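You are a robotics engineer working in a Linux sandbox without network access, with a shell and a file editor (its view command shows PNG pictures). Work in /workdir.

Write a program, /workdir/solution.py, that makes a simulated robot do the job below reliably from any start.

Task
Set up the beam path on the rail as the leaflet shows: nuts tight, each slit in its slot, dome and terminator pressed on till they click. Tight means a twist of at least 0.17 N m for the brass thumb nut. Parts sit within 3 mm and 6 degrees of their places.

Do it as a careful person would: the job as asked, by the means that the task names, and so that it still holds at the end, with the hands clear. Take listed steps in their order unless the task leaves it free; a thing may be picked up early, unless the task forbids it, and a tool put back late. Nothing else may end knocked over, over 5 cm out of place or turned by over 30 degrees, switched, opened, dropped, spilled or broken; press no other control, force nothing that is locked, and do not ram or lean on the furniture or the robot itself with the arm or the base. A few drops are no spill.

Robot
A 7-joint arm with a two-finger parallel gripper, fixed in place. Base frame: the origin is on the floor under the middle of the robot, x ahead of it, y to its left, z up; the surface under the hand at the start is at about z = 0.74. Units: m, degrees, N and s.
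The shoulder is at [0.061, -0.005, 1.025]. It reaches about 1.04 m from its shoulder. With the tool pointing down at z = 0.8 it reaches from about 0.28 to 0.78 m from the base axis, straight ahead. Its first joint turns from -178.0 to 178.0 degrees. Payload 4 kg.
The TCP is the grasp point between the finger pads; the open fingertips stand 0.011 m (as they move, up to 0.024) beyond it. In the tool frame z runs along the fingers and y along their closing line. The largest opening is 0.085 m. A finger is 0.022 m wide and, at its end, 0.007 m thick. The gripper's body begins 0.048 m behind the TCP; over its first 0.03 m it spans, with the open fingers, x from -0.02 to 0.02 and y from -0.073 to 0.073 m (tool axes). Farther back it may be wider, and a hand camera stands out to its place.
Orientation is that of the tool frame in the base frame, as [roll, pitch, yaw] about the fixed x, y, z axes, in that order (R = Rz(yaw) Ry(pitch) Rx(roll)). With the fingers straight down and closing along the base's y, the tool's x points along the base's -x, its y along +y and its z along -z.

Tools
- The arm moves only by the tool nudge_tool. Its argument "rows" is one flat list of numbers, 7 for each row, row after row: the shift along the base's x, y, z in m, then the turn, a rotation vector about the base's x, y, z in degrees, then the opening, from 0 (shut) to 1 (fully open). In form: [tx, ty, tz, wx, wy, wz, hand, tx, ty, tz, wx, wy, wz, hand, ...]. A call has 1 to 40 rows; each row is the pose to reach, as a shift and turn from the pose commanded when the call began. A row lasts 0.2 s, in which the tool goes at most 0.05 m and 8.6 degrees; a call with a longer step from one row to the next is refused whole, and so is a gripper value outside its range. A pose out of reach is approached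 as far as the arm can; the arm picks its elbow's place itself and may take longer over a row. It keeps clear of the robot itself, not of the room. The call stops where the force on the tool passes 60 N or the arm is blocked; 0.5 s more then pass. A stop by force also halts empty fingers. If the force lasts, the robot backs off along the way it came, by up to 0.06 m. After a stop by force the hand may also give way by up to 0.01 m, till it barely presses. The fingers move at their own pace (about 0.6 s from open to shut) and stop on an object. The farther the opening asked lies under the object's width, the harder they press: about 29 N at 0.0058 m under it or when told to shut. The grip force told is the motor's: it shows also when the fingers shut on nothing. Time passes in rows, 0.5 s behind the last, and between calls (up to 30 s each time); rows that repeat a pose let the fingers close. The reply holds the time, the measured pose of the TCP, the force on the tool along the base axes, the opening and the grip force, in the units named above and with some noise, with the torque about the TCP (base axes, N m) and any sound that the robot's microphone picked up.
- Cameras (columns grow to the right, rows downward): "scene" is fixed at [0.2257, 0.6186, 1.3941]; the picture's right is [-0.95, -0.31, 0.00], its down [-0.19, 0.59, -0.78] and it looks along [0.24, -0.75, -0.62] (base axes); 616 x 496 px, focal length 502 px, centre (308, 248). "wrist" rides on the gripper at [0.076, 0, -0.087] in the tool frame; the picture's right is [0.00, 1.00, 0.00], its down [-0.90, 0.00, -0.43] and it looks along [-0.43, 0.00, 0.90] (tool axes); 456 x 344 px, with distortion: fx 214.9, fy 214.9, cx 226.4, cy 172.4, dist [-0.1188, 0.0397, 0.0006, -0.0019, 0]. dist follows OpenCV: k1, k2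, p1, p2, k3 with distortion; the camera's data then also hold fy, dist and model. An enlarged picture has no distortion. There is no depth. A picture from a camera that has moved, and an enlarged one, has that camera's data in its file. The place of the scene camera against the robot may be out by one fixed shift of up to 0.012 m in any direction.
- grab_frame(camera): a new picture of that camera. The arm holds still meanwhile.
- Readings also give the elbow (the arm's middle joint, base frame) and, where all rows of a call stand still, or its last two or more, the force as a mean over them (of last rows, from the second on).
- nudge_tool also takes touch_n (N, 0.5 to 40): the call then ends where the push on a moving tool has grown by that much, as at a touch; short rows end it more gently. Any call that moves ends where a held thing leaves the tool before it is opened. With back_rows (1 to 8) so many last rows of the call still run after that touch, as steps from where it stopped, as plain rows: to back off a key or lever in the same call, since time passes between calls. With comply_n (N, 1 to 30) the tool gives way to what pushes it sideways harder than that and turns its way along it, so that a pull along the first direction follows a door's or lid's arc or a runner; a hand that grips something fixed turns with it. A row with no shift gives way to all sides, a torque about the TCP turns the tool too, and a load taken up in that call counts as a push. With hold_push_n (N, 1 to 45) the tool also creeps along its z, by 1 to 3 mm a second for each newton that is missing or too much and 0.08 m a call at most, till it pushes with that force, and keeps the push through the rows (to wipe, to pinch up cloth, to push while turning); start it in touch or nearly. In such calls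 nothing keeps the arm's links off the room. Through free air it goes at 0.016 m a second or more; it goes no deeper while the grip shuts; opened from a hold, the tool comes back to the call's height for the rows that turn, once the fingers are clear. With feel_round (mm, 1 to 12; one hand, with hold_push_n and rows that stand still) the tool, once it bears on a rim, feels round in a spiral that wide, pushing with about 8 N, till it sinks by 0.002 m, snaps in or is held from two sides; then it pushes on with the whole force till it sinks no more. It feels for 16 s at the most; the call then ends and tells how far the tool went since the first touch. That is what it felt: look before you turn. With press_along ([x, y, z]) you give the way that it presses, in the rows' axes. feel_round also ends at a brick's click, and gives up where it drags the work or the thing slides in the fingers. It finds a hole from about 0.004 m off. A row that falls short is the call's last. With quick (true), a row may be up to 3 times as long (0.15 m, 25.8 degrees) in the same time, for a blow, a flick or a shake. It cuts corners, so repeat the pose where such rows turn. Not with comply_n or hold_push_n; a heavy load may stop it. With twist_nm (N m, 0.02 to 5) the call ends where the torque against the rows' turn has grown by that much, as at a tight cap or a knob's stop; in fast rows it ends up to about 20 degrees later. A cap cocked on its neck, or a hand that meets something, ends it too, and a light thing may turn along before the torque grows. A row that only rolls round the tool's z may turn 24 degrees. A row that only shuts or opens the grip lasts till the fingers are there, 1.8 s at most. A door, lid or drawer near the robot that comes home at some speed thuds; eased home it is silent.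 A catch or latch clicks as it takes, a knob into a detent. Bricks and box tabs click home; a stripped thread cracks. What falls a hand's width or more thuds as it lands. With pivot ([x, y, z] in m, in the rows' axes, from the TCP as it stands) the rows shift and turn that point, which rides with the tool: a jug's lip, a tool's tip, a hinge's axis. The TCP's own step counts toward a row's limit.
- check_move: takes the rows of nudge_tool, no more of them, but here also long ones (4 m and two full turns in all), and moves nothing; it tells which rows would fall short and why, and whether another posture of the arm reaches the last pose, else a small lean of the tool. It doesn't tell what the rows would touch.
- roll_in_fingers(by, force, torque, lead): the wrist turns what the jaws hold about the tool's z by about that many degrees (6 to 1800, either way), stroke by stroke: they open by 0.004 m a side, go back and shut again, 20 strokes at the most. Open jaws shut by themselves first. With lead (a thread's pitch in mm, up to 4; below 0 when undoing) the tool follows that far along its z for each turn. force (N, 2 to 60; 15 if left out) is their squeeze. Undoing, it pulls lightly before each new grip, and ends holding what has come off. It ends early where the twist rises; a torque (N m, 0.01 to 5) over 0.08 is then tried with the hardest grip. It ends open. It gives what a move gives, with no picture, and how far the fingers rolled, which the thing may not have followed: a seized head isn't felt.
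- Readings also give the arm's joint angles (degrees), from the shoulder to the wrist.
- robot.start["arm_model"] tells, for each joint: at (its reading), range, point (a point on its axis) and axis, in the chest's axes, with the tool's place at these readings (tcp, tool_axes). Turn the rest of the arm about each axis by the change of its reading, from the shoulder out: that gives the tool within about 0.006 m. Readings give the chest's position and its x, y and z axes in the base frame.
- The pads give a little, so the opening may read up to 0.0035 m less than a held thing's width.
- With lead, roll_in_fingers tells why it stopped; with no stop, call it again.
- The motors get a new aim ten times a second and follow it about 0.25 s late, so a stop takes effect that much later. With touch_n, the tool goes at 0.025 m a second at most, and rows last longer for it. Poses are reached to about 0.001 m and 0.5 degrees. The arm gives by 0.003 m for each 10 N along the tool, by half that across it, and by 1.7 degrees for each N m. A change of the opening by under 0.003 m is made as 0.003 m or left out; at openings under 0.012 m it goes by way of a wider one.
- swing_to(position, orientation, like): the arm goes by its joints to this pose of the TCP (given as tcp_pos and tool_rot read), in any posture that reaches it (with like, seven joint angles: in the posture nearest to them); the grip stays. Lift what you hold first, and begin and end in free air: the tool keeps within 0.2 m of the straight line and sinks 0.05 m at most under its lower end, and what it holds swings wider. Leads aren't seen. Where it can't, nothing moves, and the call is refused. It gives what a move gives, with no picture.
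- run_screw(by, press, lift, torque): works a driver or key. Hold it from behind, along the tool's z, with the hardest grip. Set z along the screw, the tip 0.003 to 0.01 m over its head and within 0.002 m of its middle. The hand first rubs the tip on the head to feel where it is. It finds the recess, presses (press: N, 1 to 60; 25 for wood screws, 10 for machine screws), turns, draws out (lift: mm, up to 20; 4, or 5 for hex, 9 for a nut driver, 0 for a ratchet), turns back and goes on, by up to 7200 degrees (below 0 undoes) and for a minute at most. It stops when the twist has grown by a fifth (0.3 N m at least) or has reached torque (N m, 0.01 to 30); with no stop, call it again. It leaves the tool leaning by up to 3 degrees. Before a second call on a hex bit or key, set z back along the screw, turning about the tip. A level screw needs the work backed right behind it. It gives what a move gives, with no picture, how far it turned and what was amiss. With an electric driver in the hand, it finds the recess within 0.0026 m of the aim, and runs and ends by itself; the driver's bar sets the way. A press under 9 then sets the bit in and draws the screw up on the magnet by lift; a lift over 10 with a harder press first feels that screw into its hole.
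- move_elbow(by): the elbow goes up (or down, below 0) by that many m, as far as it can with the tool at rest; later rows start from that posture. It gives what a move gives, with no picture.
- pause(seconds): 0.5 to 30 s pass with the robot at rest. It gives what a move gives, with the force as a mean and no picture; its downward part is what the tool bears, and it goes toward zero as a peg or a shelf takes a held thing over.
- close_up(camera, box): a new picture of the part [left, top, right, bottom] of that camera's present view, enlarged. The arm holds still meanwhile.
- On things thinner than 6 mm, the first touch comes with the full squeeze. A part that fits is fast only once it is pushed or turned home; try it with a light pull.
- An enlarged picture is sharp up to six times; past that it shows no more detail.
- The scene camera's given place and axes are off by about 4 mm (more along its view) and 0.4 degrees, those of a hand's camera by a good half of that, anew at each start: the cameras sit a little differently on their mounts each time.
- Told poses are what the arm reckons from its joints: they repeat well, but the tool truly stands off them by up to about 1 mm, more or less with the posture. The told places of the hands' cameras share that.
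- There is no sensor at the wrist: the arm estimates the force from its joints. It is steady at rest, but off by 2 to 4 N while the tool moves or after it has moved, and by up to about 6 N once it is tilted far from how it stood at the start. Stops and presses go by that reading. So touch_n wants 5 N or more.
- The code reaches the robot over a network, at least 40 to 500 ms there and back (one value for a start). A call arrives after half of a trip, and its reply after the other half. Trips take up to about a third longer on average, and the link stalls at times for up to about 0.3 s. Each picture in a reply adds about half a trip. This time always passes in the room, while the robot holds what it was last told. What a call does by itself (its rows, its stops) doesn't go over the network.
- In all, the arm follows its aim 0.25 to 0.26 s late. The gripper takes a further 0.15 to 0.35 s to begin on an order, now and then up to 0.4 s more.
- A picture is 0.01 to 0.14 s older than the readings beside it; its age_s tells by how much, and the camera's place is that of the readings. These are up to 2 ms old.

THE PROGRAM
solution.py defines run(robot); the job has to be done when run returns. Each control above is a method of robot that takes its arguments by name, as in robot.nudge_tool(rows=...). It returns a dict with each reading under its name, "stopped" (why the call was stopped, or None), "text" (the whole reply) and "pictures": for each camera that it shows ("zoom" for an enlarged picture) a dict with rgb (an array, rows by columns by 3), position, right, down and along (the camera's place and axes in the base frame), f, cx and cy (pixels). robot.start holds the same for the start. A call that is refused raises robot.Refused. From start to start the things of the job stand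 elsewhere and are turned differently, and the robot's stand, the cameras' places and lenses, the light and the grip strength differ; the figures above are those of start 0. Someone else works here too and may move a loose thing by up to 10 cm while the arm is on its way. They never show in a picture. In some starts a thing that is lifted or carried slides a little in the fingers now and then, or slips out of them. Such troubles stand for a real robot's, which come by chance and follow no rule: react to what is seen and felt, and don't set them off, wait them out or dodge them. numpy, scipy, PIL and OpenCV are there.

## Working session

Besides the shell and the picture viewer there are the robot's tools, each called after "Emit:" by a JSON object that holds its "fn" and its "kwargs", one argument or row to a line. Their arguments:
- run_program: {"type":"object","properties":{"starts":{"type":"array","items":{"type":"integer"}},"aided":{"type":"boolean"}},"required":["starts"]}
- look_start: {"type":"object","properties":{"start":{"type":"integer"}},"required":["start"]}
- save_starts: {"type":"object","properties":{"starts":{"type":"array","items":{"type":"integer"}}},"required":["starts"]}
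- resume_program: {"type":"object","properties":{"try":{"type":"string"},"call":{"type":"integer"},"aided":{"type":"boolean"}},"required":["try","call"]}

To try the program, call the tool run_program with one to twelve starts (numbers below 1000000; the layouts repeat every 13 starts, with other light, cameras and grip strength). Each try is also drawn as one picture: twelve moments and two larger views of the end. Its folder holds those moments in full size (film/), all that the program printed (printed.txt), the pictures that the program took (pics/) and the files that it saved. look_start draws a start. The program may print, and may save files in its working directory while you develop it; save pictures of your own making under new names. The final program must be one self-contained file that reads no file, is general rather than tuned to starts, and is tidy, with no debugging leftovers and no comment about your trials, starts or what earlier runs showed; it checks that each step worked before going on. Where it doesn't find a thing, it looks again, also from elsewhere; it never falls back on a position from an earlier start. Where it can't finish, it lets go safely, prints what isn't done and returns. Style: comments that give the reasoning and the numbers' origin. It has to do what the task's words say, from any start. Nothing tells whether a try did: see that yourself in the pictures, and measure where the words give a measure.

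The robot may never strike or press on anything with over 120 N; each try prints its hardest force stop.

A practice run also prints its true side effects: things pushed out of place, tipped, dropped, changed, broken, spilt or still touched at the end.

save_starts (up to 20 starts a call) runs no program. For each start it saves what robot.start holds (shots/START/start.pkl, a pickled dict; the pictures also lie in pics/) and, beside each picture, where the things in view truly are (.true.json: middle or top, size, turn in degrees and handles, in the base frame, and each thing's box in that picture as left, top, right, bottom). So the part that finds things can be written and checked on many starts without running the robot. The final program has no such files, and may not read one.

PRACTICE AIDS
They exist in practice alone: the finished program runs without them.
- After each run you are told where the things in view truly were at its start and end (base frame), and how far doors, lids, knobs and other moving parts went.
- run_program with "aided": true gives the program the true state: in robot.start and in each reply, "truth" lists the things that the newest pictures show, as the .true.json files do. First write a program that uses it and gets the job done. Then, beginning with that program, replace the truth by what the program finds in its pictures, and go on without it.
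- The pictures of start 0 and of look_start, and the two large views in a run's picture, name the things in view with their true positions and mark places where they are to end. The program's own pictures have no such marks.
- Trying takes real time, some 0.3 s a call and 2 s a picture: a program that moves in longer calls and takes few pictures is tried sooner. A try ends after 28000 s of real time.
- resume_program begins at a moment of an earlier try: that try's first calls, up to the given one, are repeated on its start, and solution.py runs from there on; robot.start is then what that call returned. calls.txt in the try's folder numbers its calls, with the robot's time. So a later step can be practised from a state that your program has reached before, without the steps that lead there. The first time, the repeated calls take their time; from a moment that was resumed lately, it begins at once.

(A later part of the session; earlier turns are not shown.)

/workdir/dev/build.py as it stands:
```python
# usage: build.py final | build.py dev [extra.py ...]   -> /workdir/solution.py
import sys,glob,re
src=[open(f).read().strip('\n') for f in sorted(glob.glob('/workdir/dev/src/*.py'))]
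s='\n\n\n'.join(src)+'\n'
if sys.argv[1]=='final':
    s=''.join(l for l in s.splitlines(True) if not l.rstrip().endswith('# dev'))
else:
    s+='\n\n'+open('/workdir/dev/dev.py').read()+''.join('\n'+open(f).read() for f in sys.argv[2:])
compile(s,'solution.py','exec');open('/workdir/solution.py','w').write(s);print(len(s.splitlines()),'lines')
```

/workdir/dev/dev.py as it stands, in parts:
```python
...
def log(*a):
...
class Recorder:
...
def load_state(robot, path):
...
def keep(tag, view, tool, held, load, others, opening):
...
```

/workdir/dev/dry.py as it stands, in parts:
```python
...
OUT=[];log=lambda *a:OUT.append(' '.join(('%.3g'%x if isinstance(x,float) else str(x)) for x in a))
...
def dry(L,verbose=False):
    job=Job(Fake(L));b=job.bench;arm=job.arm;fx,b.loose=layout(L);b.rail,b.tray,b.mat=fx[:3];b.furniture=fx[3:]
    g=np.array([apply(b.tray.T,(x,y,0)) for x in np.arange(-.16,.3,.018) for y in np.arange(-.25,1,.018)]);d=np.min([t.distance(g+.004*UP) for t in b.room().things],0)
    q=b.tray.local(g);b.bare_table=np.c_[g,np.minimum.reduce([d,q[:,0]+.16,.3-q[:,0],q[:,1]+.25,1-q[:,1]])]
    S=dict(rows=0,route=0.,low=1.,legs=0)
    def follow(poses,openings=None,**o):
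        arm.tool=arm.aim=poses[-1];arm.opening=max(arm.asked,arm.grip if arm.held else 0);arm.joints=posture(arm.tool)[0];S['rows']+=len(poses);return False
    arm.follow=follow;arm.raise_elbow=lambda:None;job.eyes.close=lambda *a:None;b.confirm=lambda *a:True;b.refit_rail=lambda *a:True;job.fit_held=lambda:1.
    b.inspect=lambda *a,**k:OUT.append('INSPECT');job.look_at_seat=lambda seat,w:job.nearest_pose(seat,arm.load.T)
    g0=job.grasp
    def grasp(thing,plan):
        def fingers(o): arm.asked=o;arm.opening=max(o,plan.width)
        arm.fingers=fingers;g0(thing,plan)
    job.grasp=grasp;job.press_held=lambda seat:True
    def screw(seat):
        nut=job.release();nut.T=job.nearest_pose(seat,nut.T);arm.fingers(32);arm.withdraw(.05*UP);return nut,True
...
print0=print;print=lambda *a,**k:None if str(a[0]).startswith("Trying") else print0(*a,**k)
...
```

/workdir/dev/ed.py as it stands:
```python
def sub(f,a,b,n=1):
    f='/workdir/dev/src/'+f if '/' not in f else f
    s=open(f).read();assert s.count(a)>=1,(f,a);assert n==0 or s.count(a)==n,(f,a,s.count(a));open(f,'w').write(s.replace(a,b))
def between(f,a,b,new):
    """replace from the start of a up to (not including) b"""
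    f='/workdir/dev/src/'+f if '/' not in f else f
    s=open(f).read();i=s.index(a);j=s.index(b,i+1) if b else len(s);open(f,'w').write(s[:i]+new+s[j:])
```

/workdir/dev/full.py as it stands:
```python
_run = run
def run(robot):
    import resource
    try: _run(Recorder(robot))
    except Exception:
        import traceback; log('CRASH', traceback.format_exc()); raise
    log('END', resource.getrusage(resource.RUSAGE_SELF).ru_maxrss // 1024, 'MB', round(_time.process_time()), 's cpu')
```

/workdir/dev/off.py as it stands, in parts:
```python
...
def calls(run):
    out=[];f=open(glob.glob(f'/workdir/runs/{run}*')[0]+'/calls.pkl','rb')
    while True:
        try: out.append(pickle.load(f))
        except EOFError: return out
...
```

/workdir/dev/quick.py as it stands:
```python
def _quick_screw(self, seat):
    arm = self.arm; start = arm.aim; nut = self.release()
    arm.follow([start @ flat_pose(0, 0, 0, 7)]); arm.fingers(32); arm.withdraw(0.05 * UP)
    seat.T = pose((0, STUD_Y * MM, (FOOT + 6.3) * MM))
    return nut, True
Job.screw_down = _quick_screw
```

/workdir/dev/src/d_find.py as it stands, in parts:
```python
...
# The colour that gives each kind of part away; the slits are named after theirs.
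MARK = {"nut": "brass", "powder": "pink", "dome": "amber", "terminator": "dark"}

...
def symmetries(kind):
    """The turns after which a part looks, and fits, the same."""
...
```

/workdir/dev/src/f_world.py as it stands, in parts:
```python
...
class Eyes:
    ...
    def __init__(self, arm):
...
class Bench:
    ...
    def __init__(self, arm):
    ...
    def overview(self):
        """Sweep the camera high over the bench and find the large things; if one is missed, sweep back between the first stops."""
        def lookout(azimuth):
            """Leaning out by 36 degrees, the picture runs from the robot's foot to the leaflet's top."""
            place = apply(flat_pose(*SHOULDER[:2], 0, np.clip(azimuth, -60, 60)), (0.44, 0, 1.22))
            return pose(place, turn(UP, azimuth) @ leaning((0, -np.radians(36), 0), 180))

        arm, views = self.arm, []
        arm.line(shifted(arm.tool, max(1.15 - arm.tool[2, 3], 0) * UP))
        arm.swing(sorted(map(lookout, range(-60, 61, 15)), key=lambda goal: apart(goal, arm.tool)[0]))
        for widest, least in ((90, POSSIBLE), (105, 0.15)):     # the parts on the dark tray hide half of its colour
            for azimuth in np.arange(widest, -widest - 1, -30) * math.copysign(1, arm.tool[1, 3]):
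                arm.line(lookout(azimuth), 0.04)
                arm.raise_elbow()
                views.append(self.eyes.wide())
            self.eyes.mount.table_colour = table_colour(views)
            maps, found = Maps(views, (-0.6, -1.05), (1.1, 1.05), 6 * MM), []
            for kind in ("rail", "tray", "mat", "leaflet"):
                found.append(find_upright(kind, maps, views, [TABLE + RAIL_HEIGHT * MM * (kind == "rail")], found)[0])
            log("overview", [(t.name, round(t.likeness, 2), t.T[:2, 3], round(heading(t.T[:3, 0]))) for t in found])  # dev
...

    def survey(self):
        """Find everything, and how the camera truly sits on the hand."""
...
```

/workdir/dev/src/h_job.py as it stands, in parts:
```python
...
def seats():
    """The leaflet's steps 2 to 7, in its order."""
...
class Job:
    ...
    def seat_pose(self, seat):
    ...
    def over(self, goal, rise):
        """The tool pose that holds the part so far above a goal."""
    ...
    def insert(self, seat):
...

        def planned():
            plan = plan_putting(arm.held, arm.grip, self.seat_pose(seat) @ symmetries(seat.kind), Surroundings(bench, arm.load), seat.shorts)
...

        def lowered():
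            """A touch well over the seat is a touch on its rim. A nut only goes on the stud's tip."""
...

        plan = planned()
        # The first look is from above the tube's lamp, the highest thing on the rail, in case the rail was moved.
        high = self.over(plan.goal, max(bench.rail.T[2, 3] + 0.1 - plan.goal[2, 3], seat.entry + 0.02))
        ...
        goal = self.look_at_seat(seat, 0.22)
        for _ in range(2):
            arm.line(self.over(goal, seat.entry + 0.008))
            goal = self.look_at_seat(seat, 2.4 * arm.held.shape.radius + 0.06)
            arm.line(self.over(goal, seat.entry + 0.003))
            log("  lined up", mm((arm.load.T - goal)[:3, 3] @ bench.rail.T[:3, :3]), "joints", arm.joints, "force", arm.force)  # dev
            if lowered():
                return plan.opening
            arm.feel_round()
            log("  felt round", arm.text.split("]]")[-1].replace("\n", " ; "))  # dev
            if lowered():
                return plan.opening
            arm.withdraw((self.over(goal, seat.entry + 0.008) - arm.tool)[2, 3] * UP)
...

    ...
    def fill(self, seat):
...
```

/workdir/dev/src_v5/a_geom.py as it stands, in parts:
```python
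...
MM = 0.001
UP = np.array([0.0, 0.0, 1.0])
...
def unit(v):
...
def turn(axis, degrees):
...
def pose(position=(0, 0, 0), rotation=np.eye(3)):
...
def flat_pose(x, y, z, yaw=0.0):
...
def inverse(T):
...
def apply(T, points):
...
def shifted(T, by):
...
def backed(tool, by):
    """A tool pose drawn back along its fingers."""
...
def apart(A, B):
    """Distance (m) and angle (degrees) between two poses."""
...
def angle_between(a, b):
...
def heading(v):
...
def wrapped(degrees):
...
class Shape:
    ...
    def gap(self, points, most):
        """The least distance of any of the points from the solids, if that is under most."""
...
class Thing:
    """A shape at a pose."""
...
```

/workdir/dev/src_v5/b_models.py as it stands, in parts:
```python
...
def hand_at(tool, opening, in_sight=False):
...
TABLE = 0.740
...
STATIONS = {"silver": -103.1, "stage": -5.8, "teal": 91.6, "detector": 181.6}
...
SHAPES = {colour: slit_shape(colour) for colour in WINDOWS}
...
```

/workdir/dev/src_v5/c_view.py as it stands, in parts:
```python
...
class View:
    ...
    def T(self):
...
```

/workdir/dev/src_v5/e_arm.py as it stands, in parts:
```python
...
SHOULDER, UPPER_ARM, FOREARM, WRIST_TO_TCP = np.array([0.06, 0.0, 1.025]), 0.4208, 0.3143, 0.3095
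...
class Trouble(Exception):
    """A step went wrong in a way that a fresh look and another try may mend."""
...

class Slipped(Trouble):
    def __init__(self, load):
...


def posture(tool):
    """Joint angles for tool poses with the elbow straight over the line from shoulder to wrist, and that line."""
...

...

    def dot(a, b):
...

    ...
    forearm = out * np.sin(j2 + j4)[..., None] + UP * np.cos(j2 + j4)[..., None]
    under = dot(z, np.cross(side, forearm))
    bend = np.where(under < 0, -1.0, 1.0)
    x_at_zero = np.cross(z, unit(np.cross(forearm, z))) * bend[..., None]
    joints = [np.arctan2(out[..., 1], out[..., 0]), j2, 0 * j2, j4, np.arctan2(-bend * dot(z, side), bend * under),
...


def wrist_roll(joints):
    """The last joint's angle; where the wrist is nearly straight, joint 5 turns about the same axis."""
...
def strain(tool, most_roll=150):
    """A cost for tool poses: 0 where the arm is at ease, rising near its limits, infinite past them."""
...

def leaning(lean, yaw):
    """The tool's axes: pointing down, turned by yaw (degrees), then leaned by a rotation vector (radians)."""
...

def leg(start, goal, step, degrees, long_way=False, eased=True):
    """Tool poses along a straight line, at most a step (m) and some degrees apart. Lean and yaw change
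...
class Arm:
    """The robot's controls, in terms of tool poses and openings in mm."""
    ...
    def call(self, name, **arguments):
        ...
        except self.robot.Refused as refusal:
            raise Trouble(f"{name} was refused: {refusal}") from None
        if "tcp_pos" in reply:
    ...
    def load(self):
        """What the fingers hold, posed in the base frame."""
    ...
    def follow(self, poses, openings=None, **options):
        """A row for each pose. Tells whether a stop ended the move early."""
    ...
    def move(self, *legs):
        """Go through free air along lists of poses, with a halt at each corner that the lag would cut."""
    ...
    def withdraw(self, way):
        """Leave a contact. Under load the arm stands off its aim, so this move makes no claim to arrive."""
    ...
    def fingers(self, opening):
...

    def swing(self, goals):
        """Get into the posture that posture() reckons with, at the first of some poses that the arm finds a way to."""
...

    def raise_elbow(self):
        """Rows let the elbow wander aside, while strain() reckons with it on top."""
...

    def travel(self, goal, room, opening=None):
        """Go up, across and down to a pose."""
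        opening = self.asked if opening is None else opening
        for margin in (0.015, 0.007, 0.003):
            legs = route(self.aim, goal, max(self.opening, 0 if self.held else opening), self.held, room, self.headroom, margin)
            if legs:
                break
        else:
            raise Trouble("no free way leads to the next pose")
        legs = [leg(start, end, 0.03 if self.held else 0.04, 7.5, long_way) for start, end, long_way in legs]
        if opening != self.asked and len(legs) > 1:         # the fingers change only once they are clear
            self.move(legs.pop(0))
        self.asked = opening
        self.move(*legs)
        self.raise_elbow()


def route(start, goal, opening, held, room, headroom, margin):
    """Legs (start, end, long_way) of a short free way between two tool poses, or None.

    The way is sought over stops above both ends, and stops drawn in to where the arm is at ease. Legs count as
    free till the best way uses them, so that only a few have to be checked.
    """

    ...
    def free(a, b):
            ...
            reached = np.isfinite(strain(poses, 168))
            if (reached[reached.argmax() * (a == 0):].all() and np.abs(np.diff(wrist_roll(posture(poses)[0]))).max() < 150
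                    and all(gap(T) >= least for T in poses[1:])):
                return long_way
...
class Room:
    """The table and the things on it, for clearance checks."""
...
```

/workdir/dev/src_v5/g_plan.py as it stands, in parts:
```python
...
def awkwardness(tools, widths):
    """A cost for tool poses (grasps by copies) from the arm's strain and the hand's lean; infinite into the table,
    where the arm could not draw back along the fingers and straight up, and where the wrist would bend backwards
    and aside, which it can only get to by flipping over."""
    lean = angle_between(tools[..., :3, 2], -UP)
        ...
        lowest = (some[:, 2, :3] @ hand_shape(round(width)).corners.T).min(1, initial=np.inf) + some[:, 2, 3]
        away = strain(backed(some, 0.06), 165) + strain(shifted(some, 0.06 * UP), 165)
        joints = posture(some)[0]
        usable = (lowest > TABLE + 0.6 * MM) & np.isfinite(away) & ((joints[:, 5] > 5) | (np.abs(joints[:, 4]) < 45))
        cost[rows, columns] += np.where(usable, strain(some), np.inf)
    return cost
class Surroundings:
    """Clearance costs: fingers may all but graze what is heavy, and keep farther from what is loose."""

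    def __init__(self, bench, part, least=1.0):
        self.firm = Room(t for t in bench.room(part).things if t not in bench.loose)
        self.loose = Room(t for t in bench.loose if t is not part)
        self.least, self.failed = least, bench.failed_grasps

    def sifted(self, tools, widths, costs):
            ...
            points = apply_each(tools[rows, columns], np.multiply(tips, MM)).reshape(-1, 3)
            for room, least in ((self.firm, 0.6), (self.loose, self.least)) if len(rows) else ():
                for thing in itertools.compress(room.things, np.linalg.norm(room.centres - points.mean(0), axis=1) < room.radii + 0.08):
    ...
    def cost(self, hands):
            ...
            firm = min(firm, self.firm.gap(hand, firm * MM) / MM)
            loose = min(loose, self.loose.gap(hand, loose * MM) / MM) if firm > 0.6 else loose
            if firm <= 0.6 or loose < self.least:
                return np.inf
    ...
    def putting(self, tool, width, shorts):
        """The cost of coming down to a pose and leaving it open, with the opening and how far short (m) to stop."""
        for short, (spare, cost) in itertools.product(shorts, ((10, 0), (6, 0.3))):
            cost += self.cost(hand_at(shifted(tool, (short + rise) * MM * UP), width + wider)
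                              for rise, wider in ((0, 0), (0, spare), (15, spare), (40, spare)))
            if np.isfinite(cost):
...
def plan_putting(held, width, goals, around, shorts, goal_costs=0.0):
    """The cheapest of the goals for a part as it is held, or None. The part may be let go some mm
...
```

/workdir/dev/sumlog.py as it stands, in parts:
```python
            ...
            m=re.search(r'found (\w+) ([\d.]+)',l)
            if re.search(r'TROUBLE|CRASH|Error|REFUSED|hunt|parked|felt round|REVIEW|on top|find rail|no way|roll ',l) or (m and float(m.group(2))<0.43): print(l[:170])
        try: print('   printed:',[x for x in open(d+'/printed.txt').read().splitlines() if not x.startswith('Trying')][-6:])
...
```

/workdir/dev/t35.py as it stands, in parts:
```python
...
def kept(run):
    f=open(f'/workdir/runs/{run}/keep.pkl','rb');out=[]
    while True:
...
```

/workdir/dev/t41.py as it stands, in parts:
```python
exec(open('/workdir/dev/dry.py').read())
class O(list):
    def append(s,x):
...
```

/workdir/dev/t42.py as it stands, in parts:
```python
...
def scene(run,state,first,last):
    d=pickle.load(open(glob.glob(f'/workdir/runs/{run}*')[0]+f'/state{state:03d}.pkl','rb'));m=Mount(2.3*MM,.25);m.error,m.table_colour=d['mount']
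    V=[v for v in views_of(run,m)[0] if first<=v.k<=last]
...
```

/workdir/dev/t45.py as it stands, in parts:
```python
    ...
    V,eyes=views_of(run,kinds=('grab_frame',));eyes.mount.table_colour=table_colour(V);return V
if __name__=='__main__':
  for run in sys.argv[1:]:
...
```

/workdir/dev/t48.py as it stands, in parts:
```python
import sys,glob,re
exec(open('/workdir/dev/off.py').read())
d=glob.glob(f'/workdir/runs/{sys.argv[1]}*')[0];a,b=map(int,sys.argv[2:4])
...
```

```bash
cd /workdir; export OMP_NUM_THREADS=1 OPENBLAS_NUM_THREADS=1; cat > dev/t49.py <<'EOF'
exec(open('/workdir/dev/off.py').read())
def job_at(run,state):
    class Rb:
        start=pickle.load(open(glob.glob(f'/workdir/runs/{run}*')[0]+'/calls.pkl','rb'))[2]
    return load_state(Rb,glob.glob(f'/workdir/runs/{run}*')[0]+f'/state{state:03d}.pkl')
def kept(run):
    f=open(glob.glob(f'/workdir/runs/{run}*')[0]+'/keep.pkl','rb');out=[]
    while True:
        try: out.append(pickle.load(f))
        except EOFError: return out
if __name__=='__main__':
    job=job_at('020_start57',481);b=job.bench;seat=job.seats[-1];b.loose=[]
    for k in kept('020_start57'):
        if k['call'] in(488,500,536):
            for T in(k['start'],k['fitted']):
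                held=Thing('terminator',SHAPES['terminator'],T);goals=job.seat_pose(seat)@symmetries('terminator');tools=goals@inverse(T)
                aw=awkwardness(tools[None],np.array([k['opening']]))[0];around=Surroundings(b,held)
                print(k['call'],[(i,round(aw[i],1),round(around.firm.gap(hand_at(tools[i],k['opening']),.005)/MM,1),round(around.firm.gap(hand_at(tools[i],k['opening']+6),.005)/MM,1)) for i in np.argsort(aw)[:7]].__repr__().replace('np.float64','').replace('np.int64',''))
EOF
python3 dev/t49.py
```

```text
488 [((22), (2.2), (-0.8), (1.9)), ((21), (2.2), (-0.8), (1.9)), ((4), (2.2), (-0.8), (1.7)), ((20), (2.2), (-0.8), (1.9)), ((5), (2.2), (-0.8), (1.9)), ((19), (2.2), (-0.8), (1.8)), ((6), (2.2), (-0.8), (1.9))]
488 [((22), (2.1), (-0.3), (2.0)), ((21), (2.1), (-0.3), (1.7)), ((4), (2.1), (-0.3), (1.8)), ((20), (2.1), (-0.3), (1.6)), ((5), (2.1), (-0.3), (1.9)), ((19), (2.1), (-0.3), (1.8)), ((6), (2.1), (-0.3), (1.7))]
500 [((22), (2.2), (0.1), (2.0)), ((21), (2.2), (0.1), (1.8)), ((4), (2.2), (0.1), (1.9)), ((20), (2.2), (0.1), (1.8)), ((5), (2.2), (0.1), (2.0)), ((19), (2.2), (0.1), (2.3)), ((6), (2.2), (0.1), (1.9))]
500 [((22), (2.1), (0.4), (2.2)), ((21), (2.1), (0.4), (2.4)), ((4), (2.1), (0.4), (2.3)), ((20), (2.1), (0.4), (2.2)), ((5), (2.1), (0.4), (2.0)), ((19), (2.1), (0.4), (2.6)), ((6), (2.1), (0.4), (2.2))]
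536 [((22), (2.2), (0.4), (2.3)), ((21), (2.2), (0.4), (2.1)), ((4), (2.2), (0.4), (2.2)), ((20), (2.2), (0.4), (2.1)), ((5), (2.2), (0.4), (2.4)), ((19), (2.2), (0.4), (2.6)), ((6), (2.2), (0.4), (2.3))]
536 [((22), (2.1), (0.6), (2.4)), ((21), (2.1), (0.6), (2.4)), ((4), (2.1), (0.6), (2.4)), ((20), (2.1), (0.6), (2.3)), ((5), (2.1), (0.6), (2.4)), ((19), (2.1), (0.6), (2.8)), ((6), (2.1), (0.6), (2.3))]
```

```bash
cd /workdir; awk -F'[][ ]' '$2>=80 && $2<=100' runs/020_start55/log.txt | cut -c1-200 | grep -v "outline\|leaning"; grep -h "touched True off\|touched False off" runs/02*/log.txt runs/019*/log.txt | sed 's/.*off seat \[\(.*\)\] force.*/\1/' | awk '{n++; x+=$1*$1; y+=$2*$2; if ($3>4 && $3<6 || $3>10) print "  high", $0} END {print n, sqrt(x/n), sqrt(y/n)}'
```

```text
[80 204s] confirm stage was 0.676 now 0.681 moved [ 0.3 -0.8 -0.1] 0.247
[82 208s]   at grasp: touched False [ 0.3 -0.   0. ] 0.321 joints [ 14.6  36.9  -1.9 112.9   1.6  30.1 -20.7] force [-0.3 -0.2  1.6]
[83 209s]   width 46.6 of 47.4 force [-0.6 -0.3  1.5]
[84 210s]   held stage support 0.71 0.71  change in tool [-0.1  0.3  0.6] [0.  0.1 0.2]
[87 222s]   held stage support 0.63 0.69  change in tool [-0.1 -0.1  0.5] [-0.5 -0.5  0.8]
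[88 222s] rail support 0.783 moved [-0.2 -0.  -0. ] 0.0276
[90 225s]   held stage support 0.68 0.73  change in tool [0.3 0.1 0. ] [ 0.  -0.3  0.7]
[91 226s] rail support 0.801 moved [ 0.3 -0.1  0.1] 0.0257
[92 227s]   lined up [-0.3  0.4 19.9] joints [-17.9  44.8  -0.8  84.9  -0.1  49.7  21.1] force [-0.5 -0.6 -0.6]
[93 232s]   touched True off seat [ 0.1  1.1 11.7] force [ 3.5 -0.8 -0.5] 
[94 253s]   felt round  ; stopped in row 3: it sank and bears again, or is held from two sides; the commanded pose is now the measured one
[95 256s]   touched True off seat [0.8 0.5 0.4] force [-1.8  0.5  1.4] 
[98 260s] rail support 0.791 moved [ 0.4 -0.2 -0.1] 0.17
[98 260s] confirm stage was 0.43 now 0.681 moved [-0.  -0.4  0. ] 0.877
[98 260s]     sits? stage [-0.  -0.4  0. ] 0.877
[98 260s]     sits? stage [-0.  -0.4  0. ] 0.877
[98 260s]     sits? stage [-0.  -0.4  0. ] 0.877
[98 260s] STATE teal
[98 261s] take teal cost 1.28 lean in part 0 lean 0 tip [ 0.  0. 30.] 44 56
  high  0.1  1.1 11.7
  high -0.   0.1  5.7
  high  0.3  0.  14. 
  high 0.2 0.1 5.9
  high -0.6 -0.1  5.6
  high -0.5 -0.2  5.7
116 0.354041 0.351352
```

```bash
cd /workdir; export OMP_NUM_THREADS=1 OPENBLAS_NUM_THREADS=1; cat > /tmp/e2.py <<'EOF'
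exec(open('/workdir/dev/ed.py').read())
f='e_arm.py'
sub(f,'''def leaning(lean, yaw):''','''def keeps_posture(poses):
    """Whether the arm can pass through some poses as posture() reckons. The last joint must not wrap round, and a wrist
    that gets nearly straight has to bend again in about the same plane, or the arm flips it over."""
    joints = posture(poses)[0]
    bend = np.minimum(np.abs(joints[:, 5]) / 20, 1)
    swivel = (joints[:, 4] * bend)[np.r_[True, bend[1:-1] == 1, True]]
    return np.abs(np.diff(swivel)).max() < 55 and np.abs(np.diff(wrist_roll(joints))).max() < 150


def leaning(lean, yaw):''')
sub(f,'''def leg(start, goal, step''','''def lookout(azimuth):
    """A tool pose high over the bench. Leaning out by 36 degrees, the picture runs from the robot's foot to the leaflet's top."""
    place = apply(flat_pose(*SHOULDER[:2], 0, np.clip(azimuth, -60, 60)), (0.44, 0, 1.22))
    return pose(place, turn(UP, azimuth) @ leaning((0, -np.radians(36), 0), 180))


def leg(start, goal, step''')
between(f,'''    def swing(self, goals):''','''    def raise_elbow''','''    def start_afresh(self):
        """Rise clear of everything, and swing into the posture that posture() reckons with, at any lookout that the arm finds a way to."""
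        self.withdraw(0.1 * UP)
        self.withdraw(0.48 * unit(self.tool[:3, 3] * [1, 1, 0]) + 1.15 * UP - self.tool[:3, 3])
        for goal in sorted(map(lookout, range(-60, 61, 15)), key=lambda goal: apart(goal, self.tool)[0]):
            with contextlib.suppress(Refusal):
                self.call("swing_to", position=goal[:3, 3].tolist(), like=posture(goal)[0].tolist(),
                          orientation=Rotation.from_matrix(goal[:3, :3]).as_euler("xyz", degrees=True).tolist())
                self.aim = self.tool
                if not self.stopped:
                    return
        raise Trouble("the arm found no way to its working posture")

    @property
    def flipped(self):
        """Whether the wrist is bent the other way round than posture() reckons; its joints' limits then lie elsewhere."""
        return self.joints[5] * posture(self.tool)[0][5] < -150 or abs(self.joints[4]) > 135

''')
sub(f,'''class Slipped(Trouble):''','''class Refusal(Trouble):
    """The robot turned a call down, and nothing moved."""


class Slipped(Trouble):''')
sub(f,'''            raise Trouble(f"{name} was refused''','''            raise Refusal(f"{name} was refused''')
sub(f,'''        opening = self.asked if opening is None else opening
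        for margin in (0.015, 0.007, 0.003):''','''        for _ in range(2):
            if self.flipped:
                log("FLIPPED", self.joints)  # dev
                self.start_afresh()
            self._go(goal, room, self.asked if opening is None else opening)
            if not self.flipped:
                break
        self.raise_elbow()

    def _go(self, goal, room, opening):
        for margin in (0.015, 0.007, 0.003):''')
sub(f,'''        self.move(*legs)
        self.raise_elbow()
''','''        self.move(*legs)
''')
sub(f,'''            if (reached[reached.argmax() * (a == 0):].all() and np.abs(np.diff(wrist_roll(posture(poses)[0]))).max() < 150
                    and all(gap(T) >= least for T in poses[1:])):''','''            if reached[reached.argmax() * (a == 0):].all() and keeps_posture(poses) and all(gap(T) >= least for T in poses[1:]):''')
f='f_world.py'
between(f,'''        def lookout(azimuth):''','''        for widest, least''','''        arm, views = self.arm, []
        arm.start_afresh()
''')
f='g_plan.py'
sub(f,'''    def __init__(self, bench, part, least=1.0):''','''    def __init__(self, bench, part, least=1.0, least_firm=0.6):''')
sub(f,'''        self.least, self.failed = least, bench.failed_grasps''','''        self.least, self.least_firm, self.failed = least, least_firm, bench.failed_grasps''')
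sub(f,'''((self.firm, 0.6), (self.loose, self.least))''','''((self.firm, self.least_firm), (self.loose, self.least))''')
sub(f,'''if firm > 0.6 else loose
            if firm <= 0.6 or''','''if firm > self.least_firm else loose
            if firm <= self.least_firm or''')
sub(f,'''        """The cost of coming down to a pose and leaving it open, with the opening and how far short (m) to stop."""''',
'''        """The cost of coming down to a pose and leaving it open, with the opening and how far short (m) to stop.
        Clearance counts more than in taking, as the part will lie in the fingers up to a millimetre off the plan."""''')
sub(f,'''            cost += self.cost(hand_at(shifted(tool, (short + rise) * MM * UP), width + wider)
                              for rise, wider in''','''            cost += 3 * self.cost(hand_at(shifted(tool, (short + rise) * MM * UP), width + wider)
                                  for rise, wider in''')
f='h_job.py'
between(f,'''        def planned():''','''        def lowered():''','')
sub(f,'''        plan = planned()
''','''        # The hand is drawn half a millimetre too large, and that room is kept for now.
        around = Surroundings(bench, arm.load, 0, -0.4)
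        plan = plan_putting(arm.held, arm.grip, self.seat_pose(seat) @ symmetries(seat.kind), around, seat.shorts)
        if plan is None:
            raise Trouble(f"the {seat.kind} part can't be put in as it is held")
''')
EOF
python3 /tmp/e2.py; cat > dev/t50.py <<'EOF'
# which recorded moves keeps_posture() would have rejected
exec(open('/workdir/dev/off.py').read())
for d in sorted(glob.glob('/workdir/runs/019*')+glob.glob('/workdir/runs/020*')):
    f=open(d+'/calls.pkl','rb');T=None;k=-1;out=[];n=0
    while True:
        try: name,a,r=pickle.load(f)
        except EOFError: break
        if isinstance(r,str): continue
        k+=1
        if name=='nudge_tool' and len(a['rows'])>35:
            R=np.reshape(a['rows'],(-1,7));P=np.array([T]+[pose(T[:3,3]+x[:3],Rotation.from_rotvec(x[3:6],degrees=True).as_matrix()@T[:3,:3]) for x in R]);n+=1
            if not keeps_posture(P): j=posture(P)[0];out.append((k,j[0,4:6].round().tolist(),j[-1,4:6].round().tolist(),round(np.abs(j[:,5]).min()),np.round(r['joint angles'][4:6]).tolist()))
        if 'tcp_pos' in r: T=pose(r['tcp_pos'],Rotation.from_euler('xyz',r['tool_rot'],degrees=True).as_matrix())
    print(d[-11:],n,out)
EOF
python3 dev/t50.py
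```

```text
019_start52 189 []
019_start54 184 []
019_start59 235 [(488, [54.0, -18.0], [1.0, 52.0], 14, [8.0, 53.0])]
020_start53 212 [(549, [-52.0, 62.0], [77.0, 33.0], 4, [-98.0, -38.0])]
020_start55 219 [(437, [-61.0, 46.0], [54.0, 61.0], 17, [11.0, 44.0]), (557, [70.0, 48.0], [-79.0, 35.0], 18, [16.0, 11.0]), (566, [-86.0, 34.0], [90.0, -34.0], 34, [-76.0, 22.0]), (567, [-87.0, 35.0], [89.0, -35.0], 35, [-77.0, 21.0])]
020_start56 116 []
020_start57 207 []
```

```bash
cd /workdir; export OMP_NUM_THREADS=1 OPENBLAS_NUM_THREADS=1; cat > /tmp/e3.py <<'EOF'
exec(open('/workdir/dev/ed.py').read())
f='e_arm.py'
sub(f,'''    under = dot(z, np.cross(side, forearm))
    bend = np.where(under < 0, -1.0, 1.0)
''','''    under = dot(z, np.cross(side, forearm))
    bend = np.where(1.2 * under < -np.abs(dot(z, side)), -1.0, 1.0)         # bent backwards only within 50 degrees of straight up
''')
sub(f,'''        """Whether the wrist is bent the other way round than posture() reckons; its joints' limits then lie elsewhere."""
        return self.joints[5] * posture(self.tool)[0][5] < -150 or abs(self.joints[4]) > 135''',
'''        """Whether the wrist is bent the other way round than posture() reckons; its joints' limits then lie elsewhere."""
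        return abs(self.joints[4]) > (65 if self.joints[5] < -15 else 135)''')
between(f,'''    def travel(self, goal''','''def route(''','''    def travel(self, goal, room, opening=None):
        """Go up, across and down to a pose; by way of a fresh start if there is no other, or if the wrist flips over."""
        def go():
            routes = (route(self.aim, goal, max(self.opening, 0 if self.held else opening), self.held, room, self.headroom, margin)
                      for margin in (0.015, 0.007, 0.003))
            legs = [leg(start, end, 0.03 if self.held else 0.04, 7.5, long_way) for start, end, long_way in next(filter(None, routes), ())]
            if opening != self.asked and len(legs) > 1:     # the fingers change only once they are clear
                self.move(legs.pop(0))
            if legs:
                self.asked = opening
                self.move(*legs)
            return bool(legs)

        opening = self.asked if opening is None else opening
        if self.flipped or not go() or self.flipped:
            log("AFRESH", self.joints)  # dev
            self.start_afresh()
            if not go():
                raise Trouble("no free way leads to the next pose")
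        self.raise_elbow()


''')
f='g_plan.py'
sub(f,'''    where the arm could not draw back along the fingers and straight up, and where the wrist would bend backwards
    and aside, which it can only get to by flipping over."""''','''    where the arm could not draw back along the fingers and straight up, and where the wrist would be close to flipping over."""''')
sub(f,'''((joints[:, 5] > 5) | (np.abs(joints[:, 4]) < 45))''','''(np.abs(joints[:, 4]) < np.where(joints[:, 5] > 5, 85, 35))''')
EOF
python3 /tmp/e3.py; python3 - <<'EOF'
s=open('/workdir/dev/dry.py').read()
s=s.replace("arm.follow=follow;","arm.follow=follow;arm.start_afresh=lambda:(OUT.append('NORO afresh'),follow([lookout(np.clip(heading(arm.tool[:3,3]),-60,60))]));arm.tool=arm.aim=lookout(0);arm.joints=posture(arm.tool)[0];")
open('/workdir/dev/dry.py','w').write(s)
EOF
sed -i 's/TROUBLE|CRASH/TROUBLE|AFRESH|CRASH/' dev/sumlog.py
(timeout 570 python3 dev/dry.py 0,2,4,6,8,10 > /tmp/d0.txt 2>&1 &) ; timeout 570 python3 dev/dry.py 1,3,5,7,9,11,12 > /tmp/d1.txt 2>&1; sleep 10; cat /tmp/d0.txt /tmp/d1.txt | sed "s/{'rows'.*'legs'/legs/"
```

```text
0 51s legs: 3} takes 21 ['red:12.1/15', 'red:8.58/45'] []
2 5s legs: 3} takes 20 ['terminator:6.91/30'] []
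4 59s legs: 3} takes 24 ['nut:2.29/1', 'nut:6.03/54', 'nut:6.45/11', 'nut:2.29/0', 'nut:7.19/11', 'nut:2.29/0', 'orange:1.09/1', 'green:10.4/15', 'green:6.93/45', 'orange:8.43/11', 'orange:1.26/0', 'terminator:6.99/29'] []
6 69s legs: 3} takes 24 ['nut:2.29/1', 'nut:2.29/2', 'nut:2.35/1', 'nut:8.82/30', 'nut:4.72/45', 'dome:4.11/0', 'purple:18.8/15', 'purple:9.04/56', 'dome:2.06/0', 'terminator:12.3/15', 'terminator:7.01/45'] []
8 71s legs: 3} takes 24 ['nut:2.29/1', 'nut:2.29/1', 'nut:2.29/2', 'nut:6.47/23', 'nut:2.3/0', 'orange:1.11/1', 'blue:5.21/29', 'green:17.6/35', 'green:7.43/41', 'orange:6.19/31', 'orange:1.26/0', 'terminator:11.9/1', 'terminator:6.53/45'] []
1 108s legs: 4} takes 23 ['nut:2.29/2', 'nut:2.3/3', 'nut:2.73/14', 'nut:7.21/12', 'nut:2.29/0', 'orange:1.6/16', 'green:18.5/16', 'green:7.48/41', 'orange:9.93/1', 'orange:7.66/45', 'terminator:11.5/60'] []
3 33s legs: 3} takes 23 ['nut:2.29/1', 'nut:2.34/2', 'nut:5.53/17', 'nut:2.29/0', 'nut:7.01/17', 'nut:2.29/0', 'white:14.1/6', 'white:10.6/41', 'terminator:6.03/44'] []
5 16s legs: 3} takes 22 ['nut:2.29/2', 'nut:2.36/2', 'nut:2.63/10', 'nut:6/7', 'nut:2.3/0', 'terminator:15.2/33', 'terminator:7.32/30'] []
7 25s legs: 3} takes 21 ['yellow:11.6/4', 'yellow:8.02/41', 'orange:7.98/45', 'terminator:7.82/46'] ['NOROUTE margin 0.015', 'NOROUTE margin 0.007', 'NOROUTE margin 0.003', 'NORO afresh']
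9 24s legs: 3} takes 23 ['nut:2.29/2', 'nut:2.68/14', 'nut:8.53/18', 'nut:4.84/45', 'nut:8.24/9', 'nut:4.84/45', 'blue:12.5/8', 'blue:1.57/0', 'dome:8.22/30', 'terminator:10.4/30'] []
11 5s legs: 3} takes 20 ['terminator:8.9/32'] []
12 56s legs: 3} takes 24 ['nut:6.52/57', 'orange:1.09/0', 'red:12.5/5', 'red:9.06/41', 'purple:19.2/14', 'purple:8.76/41', 'orange:9.59/1', 'orange:7.31/45', 'terminator:11.6/1', 'terminator:7.6/45'] []
```

```bash
cd /workdir; export OMP_NUM_THREADS=1 OPENBLAS_NUM_THREADS=1; cat > dev/t51.py <<'EOF'
import sys;sys.argv=['x'];exec(open('/workdir/dev/dry.py').read())
r1=route0
def route0(*a):
    r=r1(*a)
    if r is None and a[-1]<.004:
        print0('noroute',a[3] and a[3].name,[(T[:3,3].round(3),posture(T)[0].round(),round(angle_between(T[:3,2],-UP))) for T in a[:2]])
        for T in a[:2]: print0([posture(shifted(T,h*UP))[0][4:7].round().tolist() for h in(0,.02,.04,.06,.09,.12,.16,.21)],[round(float(strain(shifted(T,h*UP),168)),1) for h in(0,.02,.04,.06,.09,.12,.16,.21)])
    return r
dry(7)
EOF
python3 dev/t51.py
```

```text
noroute None [(array([0.54 , 0.353, 0.887]), array([ 29.,  33.,   0., 117.,  49., -19., -32.]), 45), (array([0.554, 0.111, 0.831]), array([13., 40.,  0., 92.,  1., 48., 16.]), 1)]
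[[49.0, -19.0, -32.0], [-123.0, 17.0, 139.0], [-112.0, 16.0, 128.0], [-99.0, 15.0, 115.0], [-79.0, 15.0, 93.0], [-60.0, 17.0, 74.0], [-43.0, 21.0, 56.0], [-32.0, 28.0, 43.0]] [1.6, 0.3, 0.4, 0.4, 0.4, 0.3, 0.1, 0.0]
[[1.0, 48.0, 16.0], [1.0, 51.0, 16.0], [1.0, 54.0, 17.0], [1.0, 57.0, 17.0], [1.0, 61.0, 17.0], [1.0, 66.0, 17.0], [1.0, 72.0, 17.0], [1.0, 81.0, 17.0]] [0.0, 0.0, 0.0, 0.0, 0.0, 0.0, 0.0, 0.0]
7 45s {'rows': 2554, 'route': 0.3217124938964844, 'low': np.float64(0.08499999999999996), 'legs': 3} takes 21 ['yellow:11.6/4', 'yellow:8.02/41', 'orange:7.98/45', 'terminator:7.82/46'] ['NOROUTE margin 0.015', 'NOROUTE margin 0.007', 'NOROUTE margin 0.003', 'NORO afresh']
```

```bash
cd /workdir; export OMP_NUM_THREADS=1 OPENBLAS_NUM_THREADS=1; cat > /tmp/e4.py <<'EOF'
exec(open('/workdir/dev/ed.py').read())
f='g_plan.py'
between(f,'''        away = strain(backed(some''','''        cost[rows, columns] +=''','''        ways_out = np.stack([some, backed(some, 0.06), shifted(some, 0.06 * UP)])
        joints = posture(ways_out)[0]
        steady = np.isfinite(strain(ways_out, 165)) & (np.abs(joints[..., 4]) < np.where(joints[..., 5] > 5, 90, 30))
''')
sub(f,'''np.where(usable, strain(some), np.inf)''','''np.where(steady.all(0) & (lowest > TABLE + 0.6 * MM), strain(some), np.inf)''')
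EOF
python3 /tmp/e4.py
cat > dev/x2.py <<'EOF'
def run(robot):
    job = Job(Recorder(robot)); arm = job.arm; room = Room([])
    arm.start_afresh(); log('start', arm.joints)
    for (az, r, yaw, lean) in [(0, .5, 0, 0), (20, .55, 100, 20), (-30, .45, -120, 0), (10, .5, 170, 25), (40, .55, 60, 30), (-20, .5, -50, 10)]:
        out = turn(UP, az) @ [r, 0, 1.08]
        T = pose(out, leaning(turn(UP, az) @ [np.radians(lean), 0, 0], 180 + az + yaw)); j = posture(T)[0]
        like = j.copy(); like[4] = wrapped(j[4] + 180); like[5] *= -1; like[6] = wrapped(j[6] + 180)
        try:
            arm.call('swing_to', position=T[:3, 3].tolist(), like=np.clip(like, -174, 174).tolist(), orientation=Rotation.from_matrix(T[:3, :3]).as_euler('xyz', degrees=True).tolist()); arm.aim = arm.tool
            log('made', arm.joints, arm.flipped)
            arm.withdraw(-0.1 * UP)
            arm.travel(pose((0.45, 0, 1.0), leaning((0, 0, 0), 180)), room)
            log('after', arm.joints, arm.flipped)
        except Trouble as t: log('TROUBLE', t)
EOF
python3 dev/build.py dev dev/x2.py
(timeout 570 python3 dev/dry.py 0,2,4,6,8,10 > /tmp/d0.txt 2>&1 &) ; timeout 570 python3 dev/dry.py 1,3,5,7,9,11,12 > /tmp/d1.txt 2>&1; sleep 10; cat /tmp/d0.txt /tmp/d1.txt | sed "s/{'rows'.*'legs'/legs/; s/'nut:2.[0-9]*\/[0-9]*', //g"
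```

```text
2578 lines
0 48s legs: 3} takes 21 ['red:12.1/15', 'red:8.58/45'] []
2 5s legs: 3} takes 20 ['terminator:5.76/45'] []
4 48s legs: 3} takes 24 ['nut:6.03/54', 'nut:6.45/11', 'nut:7.19/11', 'orange:1.09/1', 'green:11.2/15', 'green:7.73/60', 'orange:8.43/11', 'orange:1.26/0', 'terminator:6.47/44'] []
6 79s legs: 3} takes 24 ['nut:8.82/30', 'nut:4.72/45', 'dome:4.11/0', 'purple:18.8/15', 'purple:9.04/56', 'dome:2.06/0', 'terminator:11.9/15', 'terminator:6.69/45'] []
8 77s legs: 3} takes 23 ['nut:5.32/53', 'orange:1.11/1', 'blue:5.21/29', 'green:17.6/35', 'green:7.43/41', 'orange:6.19/31', 'orange:1.26/0', 'terminator:11.9/1', 'terminator:6.53/45'] []
1 95s legs: 4} takes 23 ['nut:7.21/12', 'orange:1.6/16', 'green:18.5/16', 'green:7.48/41', 'orange:9.93/1', 'orange:7.66/45', 'terminator:11.5/60'] []
3 36s legs: 3} takes 23 ['nut:5.53/17', 'nut:7.01/17', 'white:14.1/6', 'white:10.6/41', 'terminator:5.75/44'] []
5 17s legs: 3} takes 22 ['nut:6/7', 'terminator:15.2/33', 'terminator:7.32/30'] []
7 27s legs: 3} takes 21 ['yellow:11.6/4', 'yellow:8.02/41', 'orange:8.41/60', 'terminator:7.82/46'] []
9 26s legs: 3} takes 23 ['nut:8.53/18', 'nut:4.84/45', 'nut:8.24/9', 'nut:4.84/45', 'blue:12.5/8', 'blue:1.57/0', 'dome:8.22/30', 'terminator:10.4/30'] []
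11 6s legs: 3} takes 20 ['terminator:8.9/32'] []
12 75s legs: 3} takes 24 ['nut:6.52/57', 'orange:1.09/0', 'red:12.5/5', 'red:9.06/41', 'purple:19.2/14', 'purple:8.76/41', 'orange:9.59/1', 'orange:7.31/45', 'terminator:11.6/1', 'terminator:7.6/45'] []
```

Emit:
{"fn": "run_program", "kwargs": {
  "starts": [3]
}}

```text
start 3: the program ran to its end; ended at 233 s after 39 calls; force stops 0; side effects: none; picture: runs/021_start3/film.png
truly, at the start (base frame, m): alignment rail middle [0.56, -0.165, 0.788], turned -88.0 degrees; silver slit holder middle [0.445, 0.219, 0.772], turned -93.0 degrees; sample stage middle [0.448, 0.116, 0.762], turned -93.0 degrees; teal slit holder middle [0.595, 0.21, 0.772], turned -93.0 degrees; strip detector middle [0.588, 0.106, 0.783], turned -93.0 degrees; brass scatter screen middle [0.534, 0.162, 0.774], turned -93.0 degrees; orange foil cassette middle [0.533, -0.5, 0.774], turned -90.0 degrees; red divergence slit middle [0.641, -0.467, 0.763], turned -22.0 degrees; yellow beam mask middle [0.326, -0.503, 0.763], turned -170.0 degrees; blue guard slit middle [0.625, -0.519, 0.763], turned -164.0 degrees; green receiving slit middle [0.37, -0.407, 0.763], turned -71.0 degrees; white beta filter middle [0.526, -0.401, 0.758], turned 92.0 degrees; purple attenuator middle [0.477, -0.54, 0.774], turned -90.0 degrees; orange foil cassette middle [0.588, -0.507, 0.763], turned -102.0 degrees; pink powder mount middle [0.45, -0.363, 0.747], turned -122.0 degrees; brass thumb nut middle [0.371, -0.445, 0.755], turned 90.0 degrees
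truly, at the end (base frame, m): alignment rail middle [0.56, -0.165, 0.788], turned -88.0 degrees; silver slit holder middle [0.445, 0.219, 0.772], turned -93.0 degrees; sample stage middle [0.448, 0.116, 0.762], turned -93.0 degrees; teal slit holder middle [0.595, 0.21, 0.772], turned -93.0 degrees; strip detector middle [0.588, 0.106, 0.783], turned -93.0 degrees; brass scatter screen middle [0.534, 0.162, 0.774], turned -93.0 degrees; orange foil cassette middle [0.533, -0.5, 0.774], turned -90.0 degrees; red divergence slit middle [0.641, -0.467, 0.763], turned -22.0 degrees; yellow beam mask middle [0.326, -0.503, 0.763], turned -170.0 degrees; blue guard slit middle [0.625, -0.519, 0.763], turned -164.0 degrees; green receiving slit middle [0.37, -0.407, 0.763], turned -71.0 degrees; white beta filter middle [0.526, -0.401, 0.758], turned 92.0 degrees; purple attenuator middle [0.477, -0.54, 0.774], turned -90.0 degrees; orange foil cassette middle [0.588, -0.507, 0.763], turned -102.0 degrees; pink powder mount middle [0.45, -0.363, 0.747], turned -122.0 degrees; brass thumb nut middle [0.371, -0.445, 0.755], turned 90.0 degrees
```

```bash
cd /workdir; cut -c1-200 runs/021_start3/log.txt
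```

```text
[3 9s] start [-63.3  -7.5  -2.4  92.4  -0.9  59.1   1.1]
[4 19s] made [ -12.8   18.7  -18.4   78.6 -174.1  -83.4  174.7] True
[5 21s] AFRESH [ -31.    28.4  -46.9   91.6 -158.2  -69.5  159.8]
[9 43s] after [ 1.8 13.8  2.3 99.5 -0.3 66.7  0.7] False
[10 53s] made [ 12.4  26.7   4.   68.8 158.7 -89.  -67.4] True
[11 56s] AFRESH [ 11.8  30.    2.6  82.  158.2 -73.2 -61.9]
[15 70s] after [13.1 13.9 17.  99.7 -4.5 67.1  5.4] False
[16 80s] made [ -51.5   13.7  -22.3   85.8 -174.7  -81.8   59. ] True
[17 83s] AFRESH [ -51.    17.9  -21.9   99.4 -172.6  -64.3   56.8]
[21 100s] after [-14.2  15.1 -18.1  98.7   5.3  67.1  -5.3] False
[22 111s] made [ -6.2  20.7  -1.4  79.8 156.6 -86.6   7.8] True
[23 113s] AFRESH [ -6.1  25.1  -1.2  92.3 155.2 -71.2  14.9]
[27 130s] after [ 6.5 13.7  8.4 99.8 -2.3 66.8  2.4] False
[28 138s] made [  27.1   29.4    0.5   68.6  150.4  -89.7 -104.4] True
[29 140s] AFRESH [ 27.4  33.3   1.1  81.  149.  -75.9 -96. ]
[33 156s] after [ 21.   14.3  27.2 100.2  -7.3  66.9   8.3] False
[34 167s] made [-28.   19.1   2.6  77.8 169.  -85.1 141.4] True
[35 169s] AFRESH [-28.   22.9   2.6  91.3 168.1 -68.3 144.8]
[39 185s] after [-11.9  14.6 -14.8  98.9   3.9  66.9  -4.1] False
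```

```bash
cd /workdir; cat > dev/drops.py <<'EOF'
import random as _random
_DROP = dict(rng=None, done=set(), seat=None, p=0.5)
_move0, _fill0 = Arm.move, Job.fill
def _move(self, *legs):
    rng = _DROP['rng'] = _DROP['rng'] or _random.Random(float(self.robot.start['pictures']['wrist']['f']))
    poses = [T for p in legs for T in p + p[-1:]][:-1]
    if self.held and len(poses) > 12 and _DROP['seat'] not in _DROP['done']:
        _DROP['done'].add(_DROP['seat'])
        if rng.random() < _DROP['p']:
            k = rng.randrange(3, len(poses) - 3)
            log('INJECT', self.held.name, (poses[k] @ self.held.T)[:3, 3])
            self.follow(poses[:k + 3], [0] * (k - 1) + [self.grip + 15] * 4)
            self.fingers(0)
            raise Trouble('inject: still held')
    _move0(self, *legs)
def _fill(self, seat):
    _DROP['seat'] = self.seats.index(seat)
    try: _fill0(self, seat)
    except Stuck as e:
        log('STUCK', e); print('STUCK', e)
        if seat.kind in STATIONS: raise
def _do(self):
    self.bench.survey()
    for seat in self.seats: self.fill(seat)
Arm.move, Job.fill, Job.do = _move, _fill, _do
print0 = print
def print(*a, **k):
    if not str(a[0]).startswith(('Trying', 'Not done')) or k: print0(*a, **k)
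EOF
sed -i 's/TROUBLE|AFRESH|CRASH/TROUBLE|AFRESH|INJECT|STUCK|CRASH/' dev/sumlog.py
python3 dev/build.py dev dev/quick.py dev/drops.py dev/full.py
```

```text
2607 lines
```

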